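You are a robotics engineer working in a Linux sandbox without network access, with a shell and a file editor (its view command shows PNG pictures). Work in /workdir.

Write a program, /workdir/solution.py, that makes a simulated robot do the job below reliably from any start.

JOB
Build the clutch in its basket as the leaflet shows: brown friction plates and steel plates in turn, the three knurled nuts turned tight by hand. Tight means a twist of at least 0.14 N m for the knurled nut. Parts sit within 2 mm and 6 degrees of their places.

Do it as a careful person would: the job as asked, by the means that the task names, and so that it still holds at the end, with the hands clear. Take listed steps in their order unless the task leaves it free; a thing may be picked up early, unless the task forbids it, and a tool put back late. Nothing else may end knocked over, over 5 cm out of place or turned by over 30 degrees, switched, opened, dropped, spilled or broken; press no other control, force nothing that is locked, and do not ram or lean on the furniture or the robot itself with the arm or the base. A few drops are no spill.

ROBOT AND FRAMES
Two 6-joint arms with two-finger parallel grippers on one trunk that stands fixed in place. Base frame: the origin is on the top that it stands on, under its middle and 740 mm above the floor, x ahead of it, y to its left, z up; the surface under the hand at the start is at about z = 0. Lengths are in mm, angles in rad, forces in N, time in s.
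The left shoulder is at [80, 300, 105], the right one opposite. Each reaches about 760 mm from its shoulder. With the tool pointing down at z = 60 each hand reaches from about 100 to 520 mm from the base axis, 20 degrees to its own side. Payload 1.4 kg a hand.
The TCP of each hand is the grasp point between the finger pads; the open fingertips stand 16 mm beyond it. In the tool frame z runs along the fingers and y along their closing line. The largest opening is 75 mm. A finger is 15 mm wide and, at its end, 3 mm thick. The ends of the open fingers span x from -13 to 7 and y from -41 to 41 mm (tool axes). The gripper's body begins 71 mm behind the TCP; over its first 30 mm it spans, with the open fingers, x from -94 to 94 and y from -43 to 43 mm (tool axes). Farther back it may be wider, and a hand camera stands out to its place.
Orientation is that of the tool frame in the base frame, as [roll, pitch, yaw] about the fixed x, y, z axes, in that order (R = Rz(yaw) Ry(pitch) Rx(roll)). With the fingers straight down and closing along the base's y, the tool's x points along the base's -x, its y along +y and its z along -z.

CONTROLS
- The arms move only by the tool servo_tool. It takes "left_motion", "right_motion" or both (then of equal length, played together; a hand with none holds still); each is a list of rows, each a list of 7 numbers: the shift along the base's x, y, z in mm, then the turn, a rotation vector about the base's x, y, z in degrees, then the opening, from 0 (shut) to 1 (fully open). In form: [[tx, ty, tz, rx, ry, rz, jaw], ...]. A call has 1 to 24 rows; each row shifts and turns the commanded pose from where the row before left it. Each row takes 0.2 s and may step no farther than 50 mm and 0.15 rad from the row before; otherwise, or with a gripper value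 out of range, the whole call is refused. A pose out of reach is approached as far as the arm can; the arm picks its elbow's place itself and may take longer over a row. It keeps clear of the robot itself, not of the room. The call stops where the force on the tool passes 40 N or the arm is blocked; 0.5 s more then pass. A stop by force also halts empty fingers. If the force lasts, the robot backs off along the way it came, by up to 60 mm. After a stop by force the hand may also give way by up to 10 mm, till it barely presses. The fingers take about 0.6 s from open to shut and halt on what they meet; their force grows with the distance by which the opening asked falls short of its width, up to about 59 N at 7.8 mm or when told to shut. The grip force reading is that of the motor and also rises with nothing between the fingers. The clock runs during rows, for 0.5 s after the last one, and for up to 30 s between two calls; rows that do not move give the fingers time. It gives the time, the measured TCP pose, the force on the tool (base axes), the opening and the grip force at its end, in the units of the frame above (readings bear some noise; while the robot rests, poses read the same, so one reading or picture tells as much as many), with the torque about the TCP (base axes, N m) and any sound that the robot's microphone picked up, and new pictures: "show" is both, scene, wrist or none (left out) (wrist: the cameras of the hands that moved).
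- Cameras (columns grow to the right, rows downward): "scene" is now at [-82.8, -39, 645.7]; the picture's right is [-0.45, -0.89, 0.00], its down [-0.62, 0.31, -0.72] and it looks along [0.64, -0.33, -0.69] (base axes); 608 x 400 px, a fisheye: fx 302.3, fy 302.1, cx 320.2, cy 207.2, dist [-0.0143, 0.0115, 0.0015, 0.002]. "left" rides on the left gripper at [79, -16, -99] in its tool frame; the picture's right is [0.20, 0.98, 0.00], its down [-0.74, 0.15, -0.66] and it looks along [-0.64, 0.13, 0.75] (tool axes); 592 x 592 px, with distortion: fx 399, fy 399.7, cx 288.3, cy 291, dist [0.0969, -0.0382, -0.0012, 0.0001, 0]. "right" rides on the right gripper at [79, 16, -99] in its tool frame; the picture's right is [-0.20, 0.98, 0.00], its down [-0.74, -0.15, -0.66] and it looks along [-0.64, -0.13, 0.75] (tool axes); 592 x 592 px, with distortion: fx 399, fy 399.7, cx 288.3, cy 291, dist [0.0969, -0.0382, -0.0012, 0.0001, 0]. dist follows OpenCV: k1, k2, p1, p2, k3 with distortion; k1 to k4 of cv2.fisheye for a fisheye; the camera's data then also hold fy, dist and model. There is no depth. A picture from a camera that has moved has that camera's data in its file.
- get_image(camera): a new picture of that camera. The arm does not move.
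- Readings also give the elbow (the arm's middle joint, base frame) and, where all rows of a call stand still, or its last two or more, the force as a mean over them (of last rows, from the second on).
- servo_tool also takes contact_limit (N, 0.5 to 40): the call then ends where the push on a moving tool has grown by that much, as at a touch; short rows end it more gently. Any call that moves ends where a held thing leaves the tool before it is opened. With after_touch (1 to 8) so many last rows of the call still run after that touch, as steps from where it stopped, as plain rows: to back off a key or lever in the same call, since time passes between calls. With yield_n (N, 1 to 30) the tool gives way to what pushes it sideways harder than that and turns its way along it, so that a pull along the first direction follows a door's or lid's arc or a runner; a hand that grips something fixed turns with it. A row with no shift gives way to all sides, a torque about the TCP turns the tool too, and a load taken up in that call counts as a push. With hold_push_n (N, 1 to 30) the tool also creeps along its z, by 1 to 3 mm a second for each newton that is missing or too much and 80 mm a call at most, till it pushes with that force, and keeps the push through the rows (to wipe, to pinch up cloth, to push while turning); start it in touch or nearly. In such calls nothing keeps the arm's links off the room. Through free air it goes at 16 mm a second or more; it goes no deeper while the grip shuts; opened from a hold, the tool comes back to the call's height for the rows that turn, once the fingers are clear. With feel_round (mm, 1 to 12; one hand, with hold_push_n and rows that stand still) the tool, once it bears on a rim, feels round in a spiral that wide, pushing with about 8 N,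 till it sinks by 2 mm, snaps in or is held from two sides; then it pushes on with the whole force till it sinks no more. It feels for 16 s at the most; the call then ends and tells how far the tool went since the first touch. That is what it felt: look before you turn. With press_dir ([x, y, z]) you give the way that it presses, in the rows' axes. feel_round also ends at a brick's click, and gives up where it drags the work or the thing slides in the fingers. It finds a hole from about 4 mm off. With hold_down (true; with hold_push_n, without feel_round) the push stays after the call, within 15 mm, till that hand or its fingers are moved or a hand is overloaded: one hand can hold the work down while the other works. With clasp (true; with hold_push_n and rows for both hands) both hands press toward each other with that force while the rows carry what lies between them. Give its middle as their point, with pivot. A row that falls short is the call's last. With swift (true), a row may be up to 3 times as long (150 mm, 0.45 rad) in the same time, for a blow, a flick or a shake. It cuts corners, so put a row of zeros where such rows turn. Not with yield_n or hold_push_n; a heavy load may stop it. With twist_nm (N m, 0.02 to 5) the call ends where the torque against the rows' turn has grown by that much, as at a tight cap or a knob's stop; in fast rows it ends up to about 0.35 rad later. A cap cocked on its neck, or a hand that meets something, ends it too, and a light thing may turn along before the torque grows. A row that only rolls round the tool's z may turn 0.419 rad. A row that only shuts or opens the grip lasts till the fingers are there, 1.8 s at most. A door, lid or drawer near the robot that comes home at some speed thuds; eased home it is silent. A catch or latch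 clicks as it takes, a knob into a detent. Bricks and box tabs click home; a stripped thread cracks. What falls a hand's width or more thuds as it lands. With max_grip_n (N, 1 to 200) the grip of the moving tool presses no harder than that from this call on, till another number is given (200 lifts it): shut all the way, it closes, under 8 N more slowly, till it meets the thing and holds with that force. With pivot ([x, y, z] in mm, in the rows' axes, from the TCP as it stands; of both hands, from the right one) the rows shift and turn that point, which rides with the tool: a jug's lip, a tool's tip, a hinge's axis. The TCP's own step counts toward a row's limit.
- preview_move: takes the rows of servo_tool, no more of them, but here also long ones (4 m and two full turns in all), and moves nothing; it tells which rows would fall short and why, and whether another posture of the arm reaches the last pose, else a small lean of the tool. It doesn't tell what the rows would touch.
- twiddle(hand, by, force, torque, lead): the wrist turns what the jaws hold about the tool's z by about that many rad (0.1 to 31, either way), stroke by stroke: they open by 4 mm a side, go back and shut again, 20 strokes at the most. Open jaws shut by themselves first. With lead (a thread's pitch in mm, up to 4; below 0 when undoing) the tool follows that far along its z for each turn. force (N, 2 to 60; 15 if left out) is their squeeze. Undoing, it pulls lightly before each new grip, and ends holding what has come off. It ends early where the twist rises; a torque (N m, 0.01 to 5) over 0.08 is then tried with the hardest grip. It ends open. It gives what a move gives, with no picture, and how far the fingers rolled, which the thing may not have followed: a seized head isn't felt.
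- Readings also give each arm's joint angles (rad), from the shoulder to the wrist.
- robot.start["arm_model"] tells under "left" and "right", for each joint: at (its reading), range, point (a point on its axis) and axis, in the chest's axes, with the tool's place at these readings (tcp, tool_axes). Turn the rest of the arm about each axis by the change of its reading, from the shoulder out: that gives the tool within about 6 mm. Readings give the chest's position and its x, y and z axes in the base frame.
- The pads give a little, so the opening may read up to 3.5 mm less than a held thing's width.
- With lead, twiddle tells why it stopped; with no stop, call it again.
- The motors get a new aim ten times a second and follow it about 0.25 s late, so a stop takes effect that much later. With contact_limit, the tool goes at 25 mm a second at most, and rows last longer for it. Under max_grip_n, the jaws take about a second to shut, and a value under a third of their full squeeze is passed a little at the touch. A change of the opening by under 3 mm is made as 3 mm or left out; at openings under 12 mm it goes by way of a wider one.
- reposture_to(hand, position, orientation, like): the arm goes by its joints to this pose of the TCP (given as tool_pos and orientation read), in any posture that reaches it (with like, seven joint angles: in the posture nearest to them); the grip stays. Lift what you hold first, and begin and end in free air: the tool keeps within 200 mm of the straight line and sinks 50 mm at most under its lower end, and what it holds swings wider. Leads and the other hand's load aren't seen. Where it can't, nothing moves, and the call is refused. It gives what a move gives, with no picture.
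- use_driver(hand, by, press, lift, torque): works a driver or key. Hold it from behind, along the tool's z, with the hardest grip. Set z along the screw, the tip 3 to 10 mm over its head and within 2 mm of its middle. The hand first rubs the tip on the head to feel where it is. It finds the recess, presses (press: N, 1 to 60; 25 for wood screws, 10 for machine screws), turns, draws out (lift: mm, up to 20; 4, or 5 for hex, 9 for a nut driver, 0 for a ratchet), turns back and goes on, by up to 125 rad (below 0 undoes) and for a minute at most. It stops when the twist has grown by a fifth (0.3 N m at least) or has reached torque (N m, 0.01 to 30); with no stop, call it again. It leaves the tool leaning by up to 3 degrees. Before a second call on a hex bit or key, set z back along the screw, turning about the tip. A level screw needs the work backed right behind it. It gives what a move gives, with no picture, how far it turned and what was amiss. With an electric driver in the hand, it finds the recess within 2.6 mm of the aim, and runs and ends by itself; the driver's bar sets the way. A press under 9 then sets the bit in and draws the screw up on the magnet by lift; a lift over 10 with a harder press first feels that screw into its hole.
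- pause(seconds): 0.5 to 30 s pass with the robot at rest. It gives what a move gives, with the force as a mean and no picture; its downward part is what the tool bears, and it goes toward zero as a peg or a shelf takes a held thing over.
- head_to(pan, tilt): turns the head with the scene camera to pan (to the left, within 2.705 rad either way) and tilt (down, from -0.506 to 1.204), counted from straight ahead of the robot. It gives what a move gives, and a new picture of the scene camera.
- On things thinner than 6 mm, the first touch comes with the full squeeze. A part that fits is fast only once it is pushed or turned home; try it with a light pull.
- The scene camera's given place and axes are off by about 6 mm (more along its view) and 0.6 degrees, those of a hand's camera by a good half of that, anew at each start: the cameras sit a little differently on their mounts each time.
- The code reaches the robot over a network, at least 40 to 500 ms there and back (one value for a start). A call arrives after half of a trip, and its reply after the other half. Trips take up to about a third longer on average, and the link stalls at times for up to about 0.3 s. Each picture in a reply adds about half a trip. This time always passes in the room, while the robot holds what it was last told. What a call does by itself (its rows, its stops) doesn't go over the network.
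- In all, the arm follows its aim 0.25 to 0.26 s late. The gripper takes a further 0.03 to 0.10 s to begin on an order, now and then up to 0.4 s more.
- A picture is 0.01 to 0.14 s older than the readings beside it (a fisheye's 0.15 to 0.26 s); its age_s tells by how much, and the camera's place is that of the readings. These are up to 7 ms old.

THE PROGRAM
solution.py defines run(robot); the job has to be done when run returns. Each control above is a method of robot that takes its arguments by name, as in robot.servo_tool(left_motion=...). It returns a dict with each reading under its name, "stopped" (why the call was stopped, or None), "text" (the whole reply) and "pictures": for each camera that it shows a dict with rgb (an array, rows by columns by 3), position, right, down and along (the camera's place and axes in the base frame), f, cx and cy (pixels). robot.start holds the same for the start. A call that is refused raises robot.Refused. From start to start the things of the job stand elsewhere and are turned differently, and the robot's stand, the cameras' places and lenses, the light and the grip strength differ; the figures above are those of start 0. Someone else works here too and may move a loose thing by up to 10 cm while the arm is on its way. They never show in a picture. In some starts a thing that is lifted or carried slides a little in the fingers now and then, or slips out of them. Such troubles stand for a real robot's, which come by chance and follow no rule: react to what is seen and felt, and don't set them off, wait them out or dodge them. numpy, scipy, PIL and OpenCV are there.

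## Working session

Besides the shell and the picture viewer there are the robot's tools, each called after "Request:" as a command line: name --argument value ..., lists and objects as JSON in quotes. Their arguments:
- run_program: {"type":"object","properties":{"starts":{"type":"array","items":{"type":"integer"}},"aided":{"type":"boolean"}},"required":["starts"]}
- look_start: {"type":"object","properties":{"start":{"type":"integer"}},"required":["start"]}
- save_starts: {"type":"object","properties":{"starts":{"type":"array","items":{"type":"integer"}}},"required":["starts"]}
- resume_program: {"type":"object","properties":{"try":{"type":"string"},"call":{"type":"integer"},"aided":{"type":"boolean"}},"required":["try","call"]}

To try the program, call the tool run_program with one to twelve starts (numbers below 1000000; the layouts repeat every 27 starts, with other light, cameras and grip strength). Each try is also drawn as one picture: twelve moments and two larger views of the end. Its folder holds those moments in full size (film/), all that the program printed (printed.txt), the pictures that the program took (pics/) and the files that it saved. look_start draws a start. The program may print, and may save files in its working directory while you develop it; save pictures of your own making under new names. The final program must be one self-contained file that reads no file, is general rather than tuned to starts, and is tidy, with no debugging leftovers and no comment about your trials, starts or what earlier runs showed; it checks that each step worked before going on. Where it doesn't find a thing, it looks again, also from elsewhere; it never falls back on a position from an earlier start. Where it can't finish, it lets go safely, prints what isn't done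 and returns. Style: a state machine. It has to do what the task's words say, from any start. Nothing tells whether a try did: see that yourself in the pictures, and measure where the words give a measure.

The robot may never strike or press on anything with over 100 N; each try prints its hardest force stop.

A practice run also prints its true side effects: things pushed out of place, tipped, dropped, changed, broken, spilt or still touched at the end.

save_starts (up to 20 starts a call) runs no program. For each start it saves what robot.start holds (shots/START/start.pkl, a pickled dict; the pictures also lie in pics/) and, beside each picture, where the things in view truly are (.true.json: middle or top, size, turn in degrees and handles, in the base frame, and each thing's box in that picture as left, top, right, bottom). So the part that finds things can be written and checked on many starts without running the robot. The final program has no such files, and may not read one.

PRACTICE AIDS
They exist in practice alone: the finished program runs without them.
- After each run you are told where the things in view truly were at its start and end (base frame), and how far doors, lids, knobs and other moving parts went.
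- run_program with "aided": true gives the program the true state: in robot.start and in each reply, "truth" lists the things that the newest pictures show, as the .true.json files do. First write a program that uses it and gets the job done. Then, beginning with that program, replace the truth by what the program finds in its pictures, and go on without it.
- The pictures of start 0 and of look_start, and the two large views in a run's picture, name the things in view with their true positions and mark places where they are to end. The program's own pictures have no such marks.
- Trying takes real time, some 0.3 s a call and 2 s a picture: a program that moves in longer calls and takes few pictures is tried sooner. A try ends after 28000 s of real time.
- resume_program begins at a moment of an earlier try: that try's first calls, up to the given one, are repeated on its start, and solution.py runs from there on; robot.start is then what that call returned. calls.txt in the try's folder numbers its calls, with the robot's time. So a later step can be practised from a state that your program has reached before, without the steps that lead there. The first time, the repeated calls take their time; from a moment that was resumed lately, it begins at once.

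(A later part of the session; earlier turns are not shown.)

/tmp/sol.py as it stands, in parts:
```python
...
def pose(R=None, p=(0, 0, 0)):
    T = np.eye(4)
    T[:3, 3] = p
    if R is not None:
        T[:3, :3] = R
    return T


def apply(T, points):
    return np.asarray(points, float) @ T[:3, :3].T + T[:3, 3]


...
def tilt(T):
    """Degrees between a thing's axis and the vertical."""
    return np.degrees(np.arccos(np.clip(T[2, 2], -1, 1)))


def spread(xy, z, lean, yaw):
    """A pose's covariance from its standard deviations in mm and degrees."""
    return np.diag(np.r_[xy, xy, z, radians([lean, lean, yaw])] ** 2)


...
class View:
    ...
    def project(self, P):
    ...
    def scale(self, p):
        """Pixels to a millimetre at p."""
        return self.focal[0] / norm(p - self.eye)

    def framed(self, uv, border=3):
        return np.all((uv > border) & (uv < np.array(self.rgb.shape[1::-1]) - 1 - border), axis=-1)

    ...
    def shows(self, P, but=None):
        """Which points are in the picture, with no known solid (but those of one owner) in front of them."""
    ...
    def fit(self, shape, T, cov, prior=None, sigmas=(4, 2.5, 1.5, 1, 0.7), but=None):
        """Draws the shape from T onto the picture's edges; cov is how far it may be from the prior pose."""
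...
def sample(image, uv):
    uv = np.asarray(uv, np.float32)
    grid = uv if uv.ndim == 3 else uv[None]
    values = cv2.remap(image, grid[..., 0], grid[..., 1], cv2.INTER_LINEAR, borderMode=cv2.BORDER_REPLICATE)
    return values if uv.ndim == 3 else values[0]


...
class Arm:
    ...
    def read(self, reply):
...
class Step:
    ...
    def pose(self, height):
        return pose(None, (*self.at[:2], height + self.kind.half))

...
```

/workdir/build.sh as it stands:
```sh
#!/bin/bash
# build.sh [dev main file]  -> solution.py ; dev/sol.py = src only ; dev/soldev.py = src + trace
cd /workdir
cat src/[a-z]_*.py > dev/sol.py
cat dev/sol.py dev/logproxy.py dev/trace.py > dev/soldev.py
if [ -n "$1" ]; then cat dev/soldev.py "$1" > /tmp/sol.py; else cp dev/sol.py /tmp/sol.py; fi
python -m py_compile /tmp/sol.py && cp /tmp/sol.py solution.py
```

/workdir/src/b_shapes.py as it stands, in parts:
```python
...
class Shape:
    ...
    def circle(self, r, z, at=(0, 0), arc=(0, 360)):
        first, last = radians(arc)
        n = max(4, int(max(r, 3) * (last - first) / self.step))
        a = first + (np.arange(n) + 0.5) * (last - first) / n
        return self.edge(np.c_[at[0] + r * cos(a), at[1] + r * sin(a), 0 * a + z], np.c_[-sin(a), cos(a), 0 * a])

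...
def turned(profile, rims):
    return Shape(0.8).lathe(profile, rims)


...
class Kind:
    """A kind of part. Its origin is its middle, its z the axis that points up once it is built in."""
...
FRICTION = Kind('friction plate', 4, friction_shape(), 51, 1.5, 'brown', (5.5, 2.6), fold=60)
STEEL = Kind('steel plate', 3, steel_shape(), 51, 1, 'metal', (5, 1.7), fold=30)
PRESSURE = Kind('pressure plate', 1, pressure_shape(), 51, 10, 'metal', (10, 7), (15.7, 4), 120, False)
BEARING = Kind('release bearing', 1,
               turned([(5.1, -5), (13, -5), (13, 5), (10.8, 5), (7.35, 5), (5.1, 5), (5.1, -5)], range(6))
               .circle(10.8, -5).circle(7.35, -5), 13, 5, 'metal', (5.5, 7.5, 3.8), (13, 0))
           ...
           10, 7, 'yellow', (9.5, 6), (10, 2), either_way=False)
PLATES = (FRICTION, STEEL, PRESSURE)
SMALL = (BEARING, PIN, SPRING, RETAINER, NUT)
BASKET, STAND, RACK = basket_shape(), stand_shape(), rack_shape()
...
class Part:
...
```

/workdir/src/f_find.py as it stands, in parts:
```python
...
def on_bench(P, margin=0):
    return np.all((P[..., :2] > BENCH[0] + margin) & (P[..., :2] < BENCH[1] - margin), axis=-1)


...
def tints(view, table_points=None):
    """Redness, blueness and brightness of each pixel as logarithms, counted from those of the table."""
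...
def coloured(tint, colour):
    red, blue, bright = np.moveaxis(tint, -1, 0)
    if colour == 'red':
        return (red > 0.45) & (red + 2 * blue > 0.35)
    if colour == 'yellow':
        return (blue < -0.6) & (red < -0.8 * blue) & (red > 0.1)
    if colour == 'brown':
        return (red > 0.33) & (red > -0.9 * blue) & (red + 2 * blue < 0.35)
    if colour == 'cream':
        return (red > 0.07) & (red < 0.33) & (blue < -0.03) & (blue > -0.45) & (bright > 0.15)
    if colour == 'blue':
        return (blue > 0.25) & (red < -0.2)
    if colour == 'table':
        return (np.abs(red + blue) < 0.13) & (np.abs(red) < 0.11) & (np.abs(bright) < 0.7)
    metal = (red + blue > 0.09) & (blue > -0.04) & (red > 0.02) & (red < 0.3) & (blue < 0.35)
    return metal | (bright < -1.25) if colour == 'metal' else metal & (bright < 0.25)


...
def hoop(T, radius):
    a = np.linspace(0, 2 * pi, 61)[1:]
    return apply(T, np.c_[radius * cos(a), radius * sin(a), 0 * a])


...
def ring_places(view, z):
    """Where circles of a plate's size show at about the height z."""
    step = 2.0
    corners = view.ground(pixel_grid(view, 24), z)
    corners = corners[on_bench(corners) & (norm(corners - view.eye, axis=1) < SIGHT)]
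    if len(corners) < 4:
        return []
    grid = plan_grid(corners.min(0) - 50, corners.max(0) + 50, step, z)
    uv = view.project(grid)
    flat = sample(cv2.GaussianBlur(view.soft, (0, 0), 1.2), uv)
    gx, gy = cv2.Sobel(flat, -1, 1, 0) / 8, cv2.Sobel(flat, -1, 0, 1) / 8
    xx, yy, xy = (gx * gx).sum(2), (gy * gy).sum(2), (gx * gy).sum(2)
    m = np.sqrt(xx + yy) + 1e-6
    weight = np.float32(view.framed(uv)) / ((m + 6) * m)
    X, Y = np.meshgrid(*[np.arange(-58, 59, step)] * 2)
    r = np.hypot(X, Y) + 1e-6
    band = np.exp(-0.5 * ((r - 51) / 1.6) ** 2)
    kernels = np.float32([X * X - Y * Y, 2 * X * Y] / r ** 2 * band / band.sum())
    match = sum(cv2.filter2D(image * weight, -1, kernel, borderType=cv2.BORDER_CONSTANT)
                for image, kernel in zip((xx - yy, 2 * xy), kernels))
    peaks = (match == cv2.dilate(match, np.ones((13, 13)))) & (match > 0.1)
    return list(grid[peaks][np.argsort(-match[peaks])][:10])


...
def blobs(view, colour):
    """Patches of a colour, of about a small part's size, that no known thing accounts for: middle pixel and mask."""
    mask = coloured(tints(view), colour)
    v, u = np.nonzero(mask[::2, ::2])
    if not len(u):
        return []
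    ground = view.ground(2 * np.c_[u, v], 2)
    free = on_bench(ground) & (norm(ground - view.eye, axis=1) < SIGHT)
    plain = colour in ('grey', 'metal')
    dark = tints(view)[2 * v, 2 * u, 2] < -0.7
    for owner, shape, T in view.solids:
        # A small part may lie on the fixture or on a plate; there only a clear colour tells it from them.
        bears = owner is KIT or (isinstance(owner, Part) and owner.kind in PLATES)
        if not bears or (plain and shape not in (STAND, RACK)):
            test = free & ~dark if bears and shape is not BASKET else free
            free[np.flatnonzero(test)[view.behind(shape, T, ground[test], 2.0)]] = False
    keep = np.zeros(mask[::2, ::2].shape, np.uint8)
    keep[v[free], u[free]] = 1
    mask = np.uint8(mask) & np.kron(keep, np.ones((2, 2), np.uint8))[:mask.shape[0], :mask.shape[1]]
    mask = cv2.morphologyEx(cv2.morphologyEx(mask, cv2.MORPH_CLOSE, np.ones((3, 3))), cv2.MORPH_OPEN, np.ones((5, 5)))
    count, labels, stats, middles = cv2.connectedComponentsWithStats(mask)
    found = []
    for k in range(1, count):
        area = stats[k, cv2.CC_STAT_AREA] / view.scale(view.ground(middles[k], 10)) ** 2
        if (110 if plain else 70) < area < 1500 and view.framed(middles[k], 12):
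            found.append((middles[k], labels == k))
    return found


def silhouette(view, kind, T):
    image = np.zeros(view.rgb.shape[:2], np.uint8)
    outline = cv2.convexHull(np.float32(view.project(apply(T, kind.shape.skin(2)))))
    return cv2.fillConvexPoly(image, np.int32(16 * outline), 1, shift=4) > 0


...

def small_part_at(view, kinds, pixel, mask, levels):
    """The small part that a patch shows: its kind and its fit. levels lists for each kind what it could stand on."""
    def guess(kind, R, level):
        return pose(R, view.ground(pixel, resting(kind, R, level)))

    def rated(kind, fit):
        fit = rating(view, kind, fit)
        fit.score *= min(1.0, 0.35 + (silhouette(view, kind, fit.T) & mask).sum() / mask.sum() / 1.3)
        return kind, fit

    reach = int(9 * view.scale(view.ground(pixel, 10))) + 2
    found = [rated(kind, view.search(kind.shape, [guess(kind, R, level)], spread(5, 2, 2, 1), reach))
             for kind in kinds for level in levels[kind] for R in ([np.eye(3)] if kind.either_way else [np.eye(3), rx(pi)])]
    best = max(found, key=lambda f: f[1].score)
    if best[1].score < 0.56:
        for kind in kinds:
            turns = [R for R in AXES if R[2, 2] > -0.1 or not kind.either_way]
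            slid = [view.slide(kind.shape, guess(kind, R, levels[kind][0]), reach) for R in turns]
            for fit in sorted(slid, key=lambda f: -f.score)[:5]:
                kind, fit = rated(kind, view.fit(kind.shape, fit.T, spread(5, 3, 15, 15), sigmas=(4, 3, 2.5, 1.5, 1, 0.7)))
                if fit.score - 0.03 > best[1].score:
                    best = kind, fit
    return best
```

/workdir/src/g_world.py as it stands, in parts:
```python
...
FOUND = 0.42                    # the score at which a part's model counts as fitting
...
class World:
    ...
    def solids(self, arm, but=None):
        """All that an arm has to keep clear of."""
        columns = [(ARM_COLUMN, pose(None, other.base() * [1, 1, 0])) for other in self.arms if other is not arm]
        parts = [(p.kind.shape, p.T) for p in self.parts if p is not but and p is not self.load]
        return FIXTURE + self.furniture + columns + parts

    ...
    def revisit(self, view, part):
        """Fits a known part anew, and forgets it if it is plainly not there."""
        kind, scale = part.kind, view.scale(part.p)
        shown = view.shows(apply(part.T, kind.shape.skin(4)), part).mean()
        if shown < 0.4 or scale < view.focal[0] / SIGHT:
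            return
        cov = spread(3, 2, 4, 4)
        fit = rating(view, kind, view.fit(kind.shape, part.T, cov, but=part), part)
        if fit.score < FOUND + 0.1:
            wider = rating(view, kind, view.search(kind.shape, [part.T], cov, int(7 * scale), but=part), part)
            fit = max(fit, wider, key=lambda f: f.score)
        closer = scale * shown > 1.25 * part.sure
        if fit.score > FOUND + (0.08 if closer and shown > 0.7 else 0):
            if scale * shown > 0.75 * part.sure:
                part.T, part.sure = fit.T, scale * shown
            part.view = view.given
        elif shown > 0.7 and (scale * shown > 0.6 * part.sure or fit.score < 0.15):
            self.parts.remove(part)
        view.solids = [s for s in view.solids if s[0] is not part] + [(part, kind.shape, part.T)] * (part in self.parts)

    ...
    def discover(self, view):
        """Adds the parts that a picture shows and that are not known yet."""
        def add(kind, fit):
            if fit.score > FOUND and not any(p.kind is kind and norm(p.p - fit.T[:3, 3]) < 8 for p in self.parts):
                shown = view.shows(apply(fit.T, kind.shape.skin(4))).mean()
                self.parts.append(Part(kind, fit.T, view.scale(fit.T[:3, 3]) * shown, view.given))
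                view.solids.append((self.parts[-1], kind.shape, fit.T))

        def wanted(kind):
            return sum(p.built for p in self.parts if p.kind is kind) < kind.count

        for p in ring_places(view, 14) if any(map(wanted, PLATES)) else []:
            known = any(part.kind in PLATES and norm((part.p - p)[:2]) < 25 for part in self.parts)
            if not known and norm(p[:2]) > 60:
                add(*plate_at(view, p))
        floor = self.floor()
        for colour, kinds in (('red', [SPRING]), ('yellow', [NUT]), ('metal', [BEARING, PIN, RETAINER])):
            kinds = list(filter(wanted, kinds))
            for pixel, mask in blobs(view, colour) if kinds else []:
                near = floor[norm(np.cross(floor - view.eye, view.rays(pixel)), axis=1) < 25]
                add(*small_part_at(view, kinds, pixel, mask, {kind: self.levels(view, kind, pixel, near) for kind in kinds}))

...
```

```bash
cd /workdir; python - <<'E'
s=open('src/b_shapes.py').read()
a=s.index("BEARING = Kind(");b=s.index("PLATES = (")
s=s[:a]+'''BEARING = Kind('release bearing', 1, turned(
    [(4.9, -5), (12.3, -5), (13, -4.4), (13, 4.4), (12.9, 5), (10.6, 5), (7.3, 5), (4.9, 5), (4.9, -5)], (0, 1, 4, 5, 6, 7))
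    .circle(10.6, -5).circle(7.3, -5), 13, 5, 'metal', (5.5, 7.5, 3.8), (13, 0))
PIN = Kind('lifter pin', 1, turned(
    [(0, -10), (4.55, -10), (4.55, -1.1), (7.4, -1.1), (7.4, 8.9), (5.9, 9.85), (0, 9.85)], (1, 3, 5)),
    7.5, 10, 'grey', (9, 6), (7.5, 4), either_way=False)
SPRING = Kind('spring', 3, turned(
    [(5.6, -14), (7.95, -14), (7.9, -13), (7.9, 13), (8.25, 14), (5.6, 14), (5.6, -14)], (0, 1, 4, 5)),
    8.5, 14, 'red', (11, 7), (8.5, 5))
RETAINER = Kind('spring retainer', 3, turned(
    [(4.05, -2), (9.3, -2), (9.8, -1.6), (9.8, 1.6), (9.95, 2), (4.05, 2), (3.3, 0.8), (3.3, -0.8), (4.05, -2)], (0, 1, 4, 5)),
    10, 2, 'grey', (6.5, 3.6), (10, 0))
NUT = Kind('knurled nut', 3, turned(
    [(3, -7), (6.1, -7), (6.1, -3.4), (9.4, -3.4), (9.85, -2.8), (9.85, 6.4), (9.6, 7), (3, 7), (3, -7)], (0, 1, 2, 3, 6, 7)),
    10, 7, 'yellow', (9.5, 6), (10, 2), either_way=False)
'''+s[b:]
open('src/b_shapes.py','w').write(s)

s=open('src/f_find.py').read()
s=s.replace("return (blue < -0.6) & (red < -0.8 * blue) & (red > 0.1)","return (blue < -0.38) & (red < -0.8 * blue - 0.12) & (red > 0.02)")
s=s.replace('''    peaks = (match == cv2.dilate(match, np.ones((13, 13)))) & (match > 0.1)
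''','''    brown = np.float32(coloured(sample(tints(view), uv), 'brown') & view.framed(uv))
    lining = np.float32(np.abs(r - 44.7) < 5.5)
    match += 0.5 * cv2.filter2D(brown, -1, (lining - 0.5 * (r < 58) * (1 - lining)) / lining.sum(), borderType=cv2.BORDER_CONSTANT)
    peaks = (match == cv2.dilate(match, np.ones((13, 13)))) & (match > 0.1)
''')
s=s.replace('''        if not bears or (plain and shape not in (STAND, RACK)):
            test = free & ~dark if bears and shape is not BASKET else free
''','''        if not bears or (plain and shape not in (STAND, RACK)):
            test = free & ~dark if shape in (FRICTION.shape, STEEL.shape) else free
''')
s=s.replace("free = on_bench(ground) & (norm","free = on_bench(ground, 25) & (norm")
s=s.replace('''        fit.score *= min(1.0, 0.35 + (silhouette(view, kind, fit.T) & mask).sum() / mask.sum() / 1.3)
''','''        fit.score *= min(1.0, 0.35 + (silhouette(view, kind, fit.T) & mask).sum() / mask.sum() / 1.3)
        if kind is BEARING:
            fit.score *= np.clip(seal_contrast(view, fit.T) / 0.35, 0, 1)
''')
s=s.replace('''def small_part_at(''','''def seal_contrast(view, T):
    """How much darker than its races the bearing's seal shows."""
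    face = T @ pose(None, (0, 0, 5 * np.sign(apply(inv(T), view.eye)[2])))
    outer, seal, inner = (np.median(sample(tints(view), view.project(hoop(face, r)))[:, 2]) for r in (11.8, 9, 6.1))
    return min(outer, inner) - seal


def small_part_at(''')
s=s.replace("spread(5, 2, 2, 1), reach))","spread(5, 0.7, 1.5, 1), reach))").replace("spread(5, 3, 15, 15), sigmas","spread(5, 2, 15, 15), sigmas")
open('src/f_find.py','w').write(s)

s=open('src/g_world.py').read()
s=s.replace('''            if fit.score > FOUND and not any(p.kind is kind and norm(p.p - fit.T[:3, 3]) < 8 for p in self.parts):
                shown = view.shows(apply(fit.T, kind.shape.skin(4))).mean()
                self.parts.append(Part(kind, fit.T, view.scale(fit.T[:3, 3]) * shown, view.given))
                view.solids.append((self.parts[-1], kind.shape, fit.T))
''','''            if fit.score < FOUND:
                return
            p, skin = fit.T[:3, 3], apply(fit.T, kind.shape.skin(4))
            shown = view.shows(skin).mean()
            twin = any((part.kind in SMALL) == (kind in SMALL) and norm(part.p - p) < 11 for part in self.parts)
            if shown > 0.35 and not twin and skin[:, 2].min() > -4 and (kind in SMALL or skin[:, 2].min() < 20):
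                self.parts.append(Part(kind, fit.T, view.scale(p) * shown, view.given))
                view.solids.append((self.parts[-1], kind.shape, fit.T))
''')
s=s.replace("if not known and norm(p[:2]) > 60:","if not known and norm(p[:2]) > 60 and view.shows(hoop(pose(None, p), 45)).mean() > 0.33:")
s=s.replace("cov = spread(3, 2, 4, 4)\n","cov = spread(3, 0.7, 2, 3) if tilt(part.T) % 176 < 4 else spread(3, 2, 4, 4)\n")
open('src/g_world.py','w').write(s)
E
./build.sh; (python dev/ptest.py 0 1 4 8 9 11 > /tmp/o1 & python dev/ptest.py 12 14 15 16 19 23 > /tmp/o2; wait); cat /tmp/o1 /tmp/o2
```

```text
0 1.5s/pic MISS F(-110,-165,14 t0) S(30,-165,13 t0) PP(48,-268,20 t12) | BAD ret(135,115,22 t0) off [ 7.  2. -8.] t1 ret(135,165,22 t0) off [ 7.  4. -8.] t1 ret(135,215,22 t0) off [ 7.  6. -8.] t1 | EXTRA S(13,616,26 t18) S(127,601,33 t19) pin(124,-437,7 t0) S(184,618,27 t19)
1 2.6s/pic MISS S(30,-165,13 t0) ret(135,165,22 t0) | BAD spr(251,378,14 t0) off [-6.  4. -1.] t1 ret(135,115,22 t0) off [ 8.  3. -8.] t2 | EXTRA pin(133,-25,7 t0)
4 2.0s/pic MISS  | BAD bear(-88,-164,14 t31) off [ 1. -3. -3.] t29 ret(135,115,22 t0) off [ 9. -4. -8.] t1 ret(135,165,22 t0) off [ 9.  1. -9.] t3 ret(135,215,22 t0) off [ 8. -3. -8.] t3 | EXTRA nut(116,-106,18 t2) pin(-44,-436,7 t1) ret(29,578,7 t72)
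8 1.4s/pic MISS ret(135,215,22 t0) | BAD pin(188,-189,10 t0) off [ 3. -1. -3.] t0 spr(145,429,14 t0) off [ 2.  4. -2.] t0 spr(232,262,14 t0) off [-8. -3.  5.] t36 ret(135,115,22 t0) off [ 5.  7. -8.] t2 ret(135,165,22 t0) off [ 7.  4. -8.] t1 | EXTRA ret(147,220,13 t3) PP(-193,631,29 t15) S(-386,-582,26 t33)
9 2.1s/pic MISS bear(114,44,5 t0) | BAD spr(267,430,14 t0) off [-4.  4. -1.] t0 ret(135,115,22 t0) off [ 8.  4. -8.] t1 ret(135,165,22 t0) off [11.  4. -9.] t2 ret(135,215,22 t0) off [10.  4. -9.] t3 | EXTRA ret(118,44,2 t4) pin(65,-418,7 t0) PP(-167,616,32 t17)
11 1.3s/pic MISS  | BAD pin(94,-349,7 t90) off [-7.  0.  3.] t16 ret(135,115,22 t0) off [ 7.  3. -9.] t1 ret(135,165,22 t0) off [ 6.  4. -8.] t2 | EXTRA 
12 1.7s/pic MISS F(-109,-168,26 t27) S(30,-165,13 t0) nut(43,-138,12 t73) | BAD S(-110,-305,13 t0) off [ 1. -4. -2.] t0 PP(-31,-229,19 t10) off [ 1. -3. -1.] t10 spr(245,373,14 t0) off [-4. -7.  4.] t2 ret(135,115,22 t0) off [ 7.  3. -7.] t1 ret(135,165,22 t0) off [ 7.  5. -8.] t1 ret(135,215,22 t0) off [ 7.  7. -8.] t2 | EXTRA PP(-87,601,40 t17)
14 2.1s/pic MISS bear(-279,-127,5 t0) | BAD pin(185,-297,10 t0) off [ 4.  0. -3.] t2 ret(135,115,22 t0) off [ 8. -2. -8.] t2 ret(135,165,22 t0) off [ 8.  1. -8.] t3 ret(135,215,22 t0) off [ 8.  3. -8.] t3 | EXTRA nut(89,-92,6 t1) PP(357,438,37 t25) pin(-158,565,7 t55)
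15 1.9s/pic MISS S(-110,-305,13 t0) bear(-13,-202,13 t54) | BAD pin(190,-36,10 t0) off [ 3. -3. -3.] t2 spr(23,439,14 t0) off [-3. -2.  4.] t9 nut(230,-231,7 t0) off [-3. -0.  1.] t1 ret(135,115,22 t0) off [ 7. -1. -8.] t2 ret(135,165,22 t0) off [ 8.  1. -9.] t3 ret(135,215,22 t0) off [ 7.  3. -7.] t2 | EXTRA S(244,-436,27 t25) pin(-6,-207,8 t78) pin(-94,463,23 t0) PP(-21,-609,35 t17)
16 3.0s/pic MISS  | BAD bear(-144,-257,13 t52) off [-5. -2. -1.] t59 ret(135,115,22 t0) off [ 7. -1. -8.] t1 ret(135,165,22 t0) off [ 8.  1. -9.] t2 ret(135,215,22 t0) off [ 8.  3. -9.] t3 | EXTRA pin(-63,-149,6 t85) nut(133,-11,5 t1) S(5,176,15 t14) nut(184,-111,5 t3) pin(182,-28,7 t1) ret(-101,-112,9 t62) S(-14,-601,33 t16)
19 2.1s/pic MISS  | BAD pin(174,-359,7 t90) off [3. 2. 1.] t69 ret(135,165,22 t0) off [10. -5. -8.] t3 ret(135,215,22 t0) off [10. -3. -9.] t2 | EXTRA PP(366,429,37 t24) PP(365,542,37 t24) PP(-16,-603,37 t16)
23 1.8s/pic MISS S(-110,-305,13 t0) spr(175,451,14 t0) ret(135,115,22 t0) ret(135,165,22 t0) ret(135,215,22 t0) | BAD pin(131,-433,10 t0) off [ 3. -2. -4.] t1 | EXTRA spr(165,433,22 t21)
```

```bash
cd /workdir && ls -la . src dev && wc -l src/* dev/*.py
```

```text
.:
total 132
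drwxr-xr-x  8 agent agent  4096 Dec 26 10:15 .
drwxr-xr-x 22 root  root   4096 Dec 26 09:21 ..
-rwxr-xr-x  1 agent agent   370 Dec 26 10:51 build.sh
drwxr-xr-x  3 agent agent  4096 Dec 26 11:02 dev
drwxr-xr-x  2 agent agent  4096 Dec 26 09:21 pics
drwxr-xr-x 29 agent agent  4096 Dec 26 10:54 runs
drwxr-xr-x 32 agent agent  4096 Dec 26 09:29 shots
-rw-r--r--  1 agent agent 93328 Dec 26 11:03 solution.py
drwxr-xr-x  2 agent agent  4096 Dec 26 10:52 src
drwxr-xr-x  3 agent agent  4096 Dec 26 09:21 start0

dev:
total 376
drwxr-xr-x 3 agent agent  4096 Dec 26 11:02 .
drwxr-xr-x 8 agent agent  4096 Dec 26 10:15 ..
drwxr-xr-x 2 agent agent  4096 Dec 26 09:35 __pycache__
-rw-r--r-- 1 agent agent 59662 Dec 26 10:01 cal.pkl
-rw-r--r-- 1 agent agent   373 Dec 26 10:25 calls.py
-rw-r--r-- 1 agent agent  1619 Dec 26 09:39 cam.py
-rw-r--r-- 1 agent agent  2548 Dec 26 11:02 dims.py
-rw-r--r-- 1 agent agent  3193 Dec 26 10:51 dry.py
-rw-r--r-- 1 agent agent  2867 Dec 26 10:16 exp1.py
-rw-r--r-- 1 agent agent  1428 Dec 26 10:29 exp2.py
-rw-r--r-- 1 agent agent  4089 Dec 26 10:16 exp_common.py
-rw-r--r-- 1 agent agent  1815 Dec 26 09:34 kin.py
-rw-r--r-- 1 agent agent   883 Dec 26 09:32 kin0.py
-rw-r--r-- 1 agent agent  1301 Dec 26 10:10 lay.py
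-rw-r--r-- 1 agent agent  1257 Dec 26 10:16 logproxy.py
-rw-r--r-- 1 agent agent   553 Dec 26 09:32 ls.py
-rw-r--r-- 1 agent agent  2139 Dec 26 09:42 m_basket.py
-rw-r--r-- 1 agent agent  1164 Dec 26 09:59 m_cal.py
-rw-r--r-- 1 agent agent   812 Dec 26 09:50 m_finger.py
-rw-r--r-- 1 agent agent  1878 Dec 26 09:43 m_plates.py
-rw-r--r-- 1 agent agent  2928 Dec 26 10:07 m_small.py
-rw-r--r-- 1 agent agent  1331 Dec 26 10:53 m_survey.py
-rw-r--r-- 1 agent agent  1706 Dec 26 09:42 measure.py
-rw-r--r-- 1 agent agent  2564 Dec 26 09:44 p4.pkl
-rw-r--r-- 1 agent agent  2963 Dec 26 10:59 ptest.py
-rw-r--r-- 1 agent agent  7522 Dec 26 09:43 shape.py
-rw-r--r-- 1 agent agent   689 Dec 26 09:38 sheet.py
-rw-r--r-- 1 agent agent 93328 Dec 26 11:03 sol.py
-rw-r--r-- 1 agent agent 99397 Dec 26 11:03 soldev.py
-rw-r--r-- 1 agent agent  1004 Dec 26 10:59 stagecache.py
-rw-r--r-- 1 agent agent  2788 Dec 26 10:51 startkeys.pkl
-rw-r--r-- 1 agent agent  4812 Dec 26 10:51 trace.py

src:
total 120
drwxr-xr-x 2 agent agent  4096 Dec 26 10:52 .
drwxr-xr-x 8 agent agent  4096 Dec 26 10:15 ..
-rw-r--r-- 1 agent agent  3033 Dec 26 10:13 a_geometry.py
-rw-r--r-- 1 agent agent 12509 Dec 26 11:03 b_shapes.py
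-rw-r--r-- 1 agent agent  9607 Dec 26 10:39 c_vision.py
-rw-r--r-- 1 agent agent  9017 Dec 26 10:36 d_arm.py
-rw-r--r-- 1 agent agent 16018 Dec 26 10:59 e_plan.py
-rw-r--r-- 1 agent agent 12951 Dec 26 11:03 f_find.py
-rw-r--r-- 1 agent agent 13086 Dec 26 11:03 g_world.py
-rw-r--r-- 1 agent agent 17107 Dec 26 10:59 h_job.py
   105 src/a_geometry.py
   263 src/b_shapes.py
   202 src/c_vision.py
   183 src/d_arm.py
   348 src/e_plan.py
   258 src/f_find.py
   240 src/g_world.py
   390 src/h_job.py
    10 dev/calls.py
    30 dev/cam.py
    36 dev/dims.py
    52 dev/dry.py
    48 dev/exp1.py
    26 dev/exp2.py
    64 dev/exp_common.py
    36 dev/kin.py
    20 dev/kin0.py
    19 dev/lay.py
    26 dev/logproxy.py
     7 dev/ls.py
    35 dev/m_basket.py
    12 dev/m_cal.py
    14 dev/m_finger.py
    36 dev/m_plates.py
    37 dev/m_small.py
    23 dev/m_survey.py
    28 dev/measure.py
    45 dev/ptest.py
   144 dev/shape.py
    11 dev/sheet.py
  1989 dev/sol.py
  2087 dev/soldev.py
    18 dev/stagecache.py
    72 dev/trace.py
  6914 total
```

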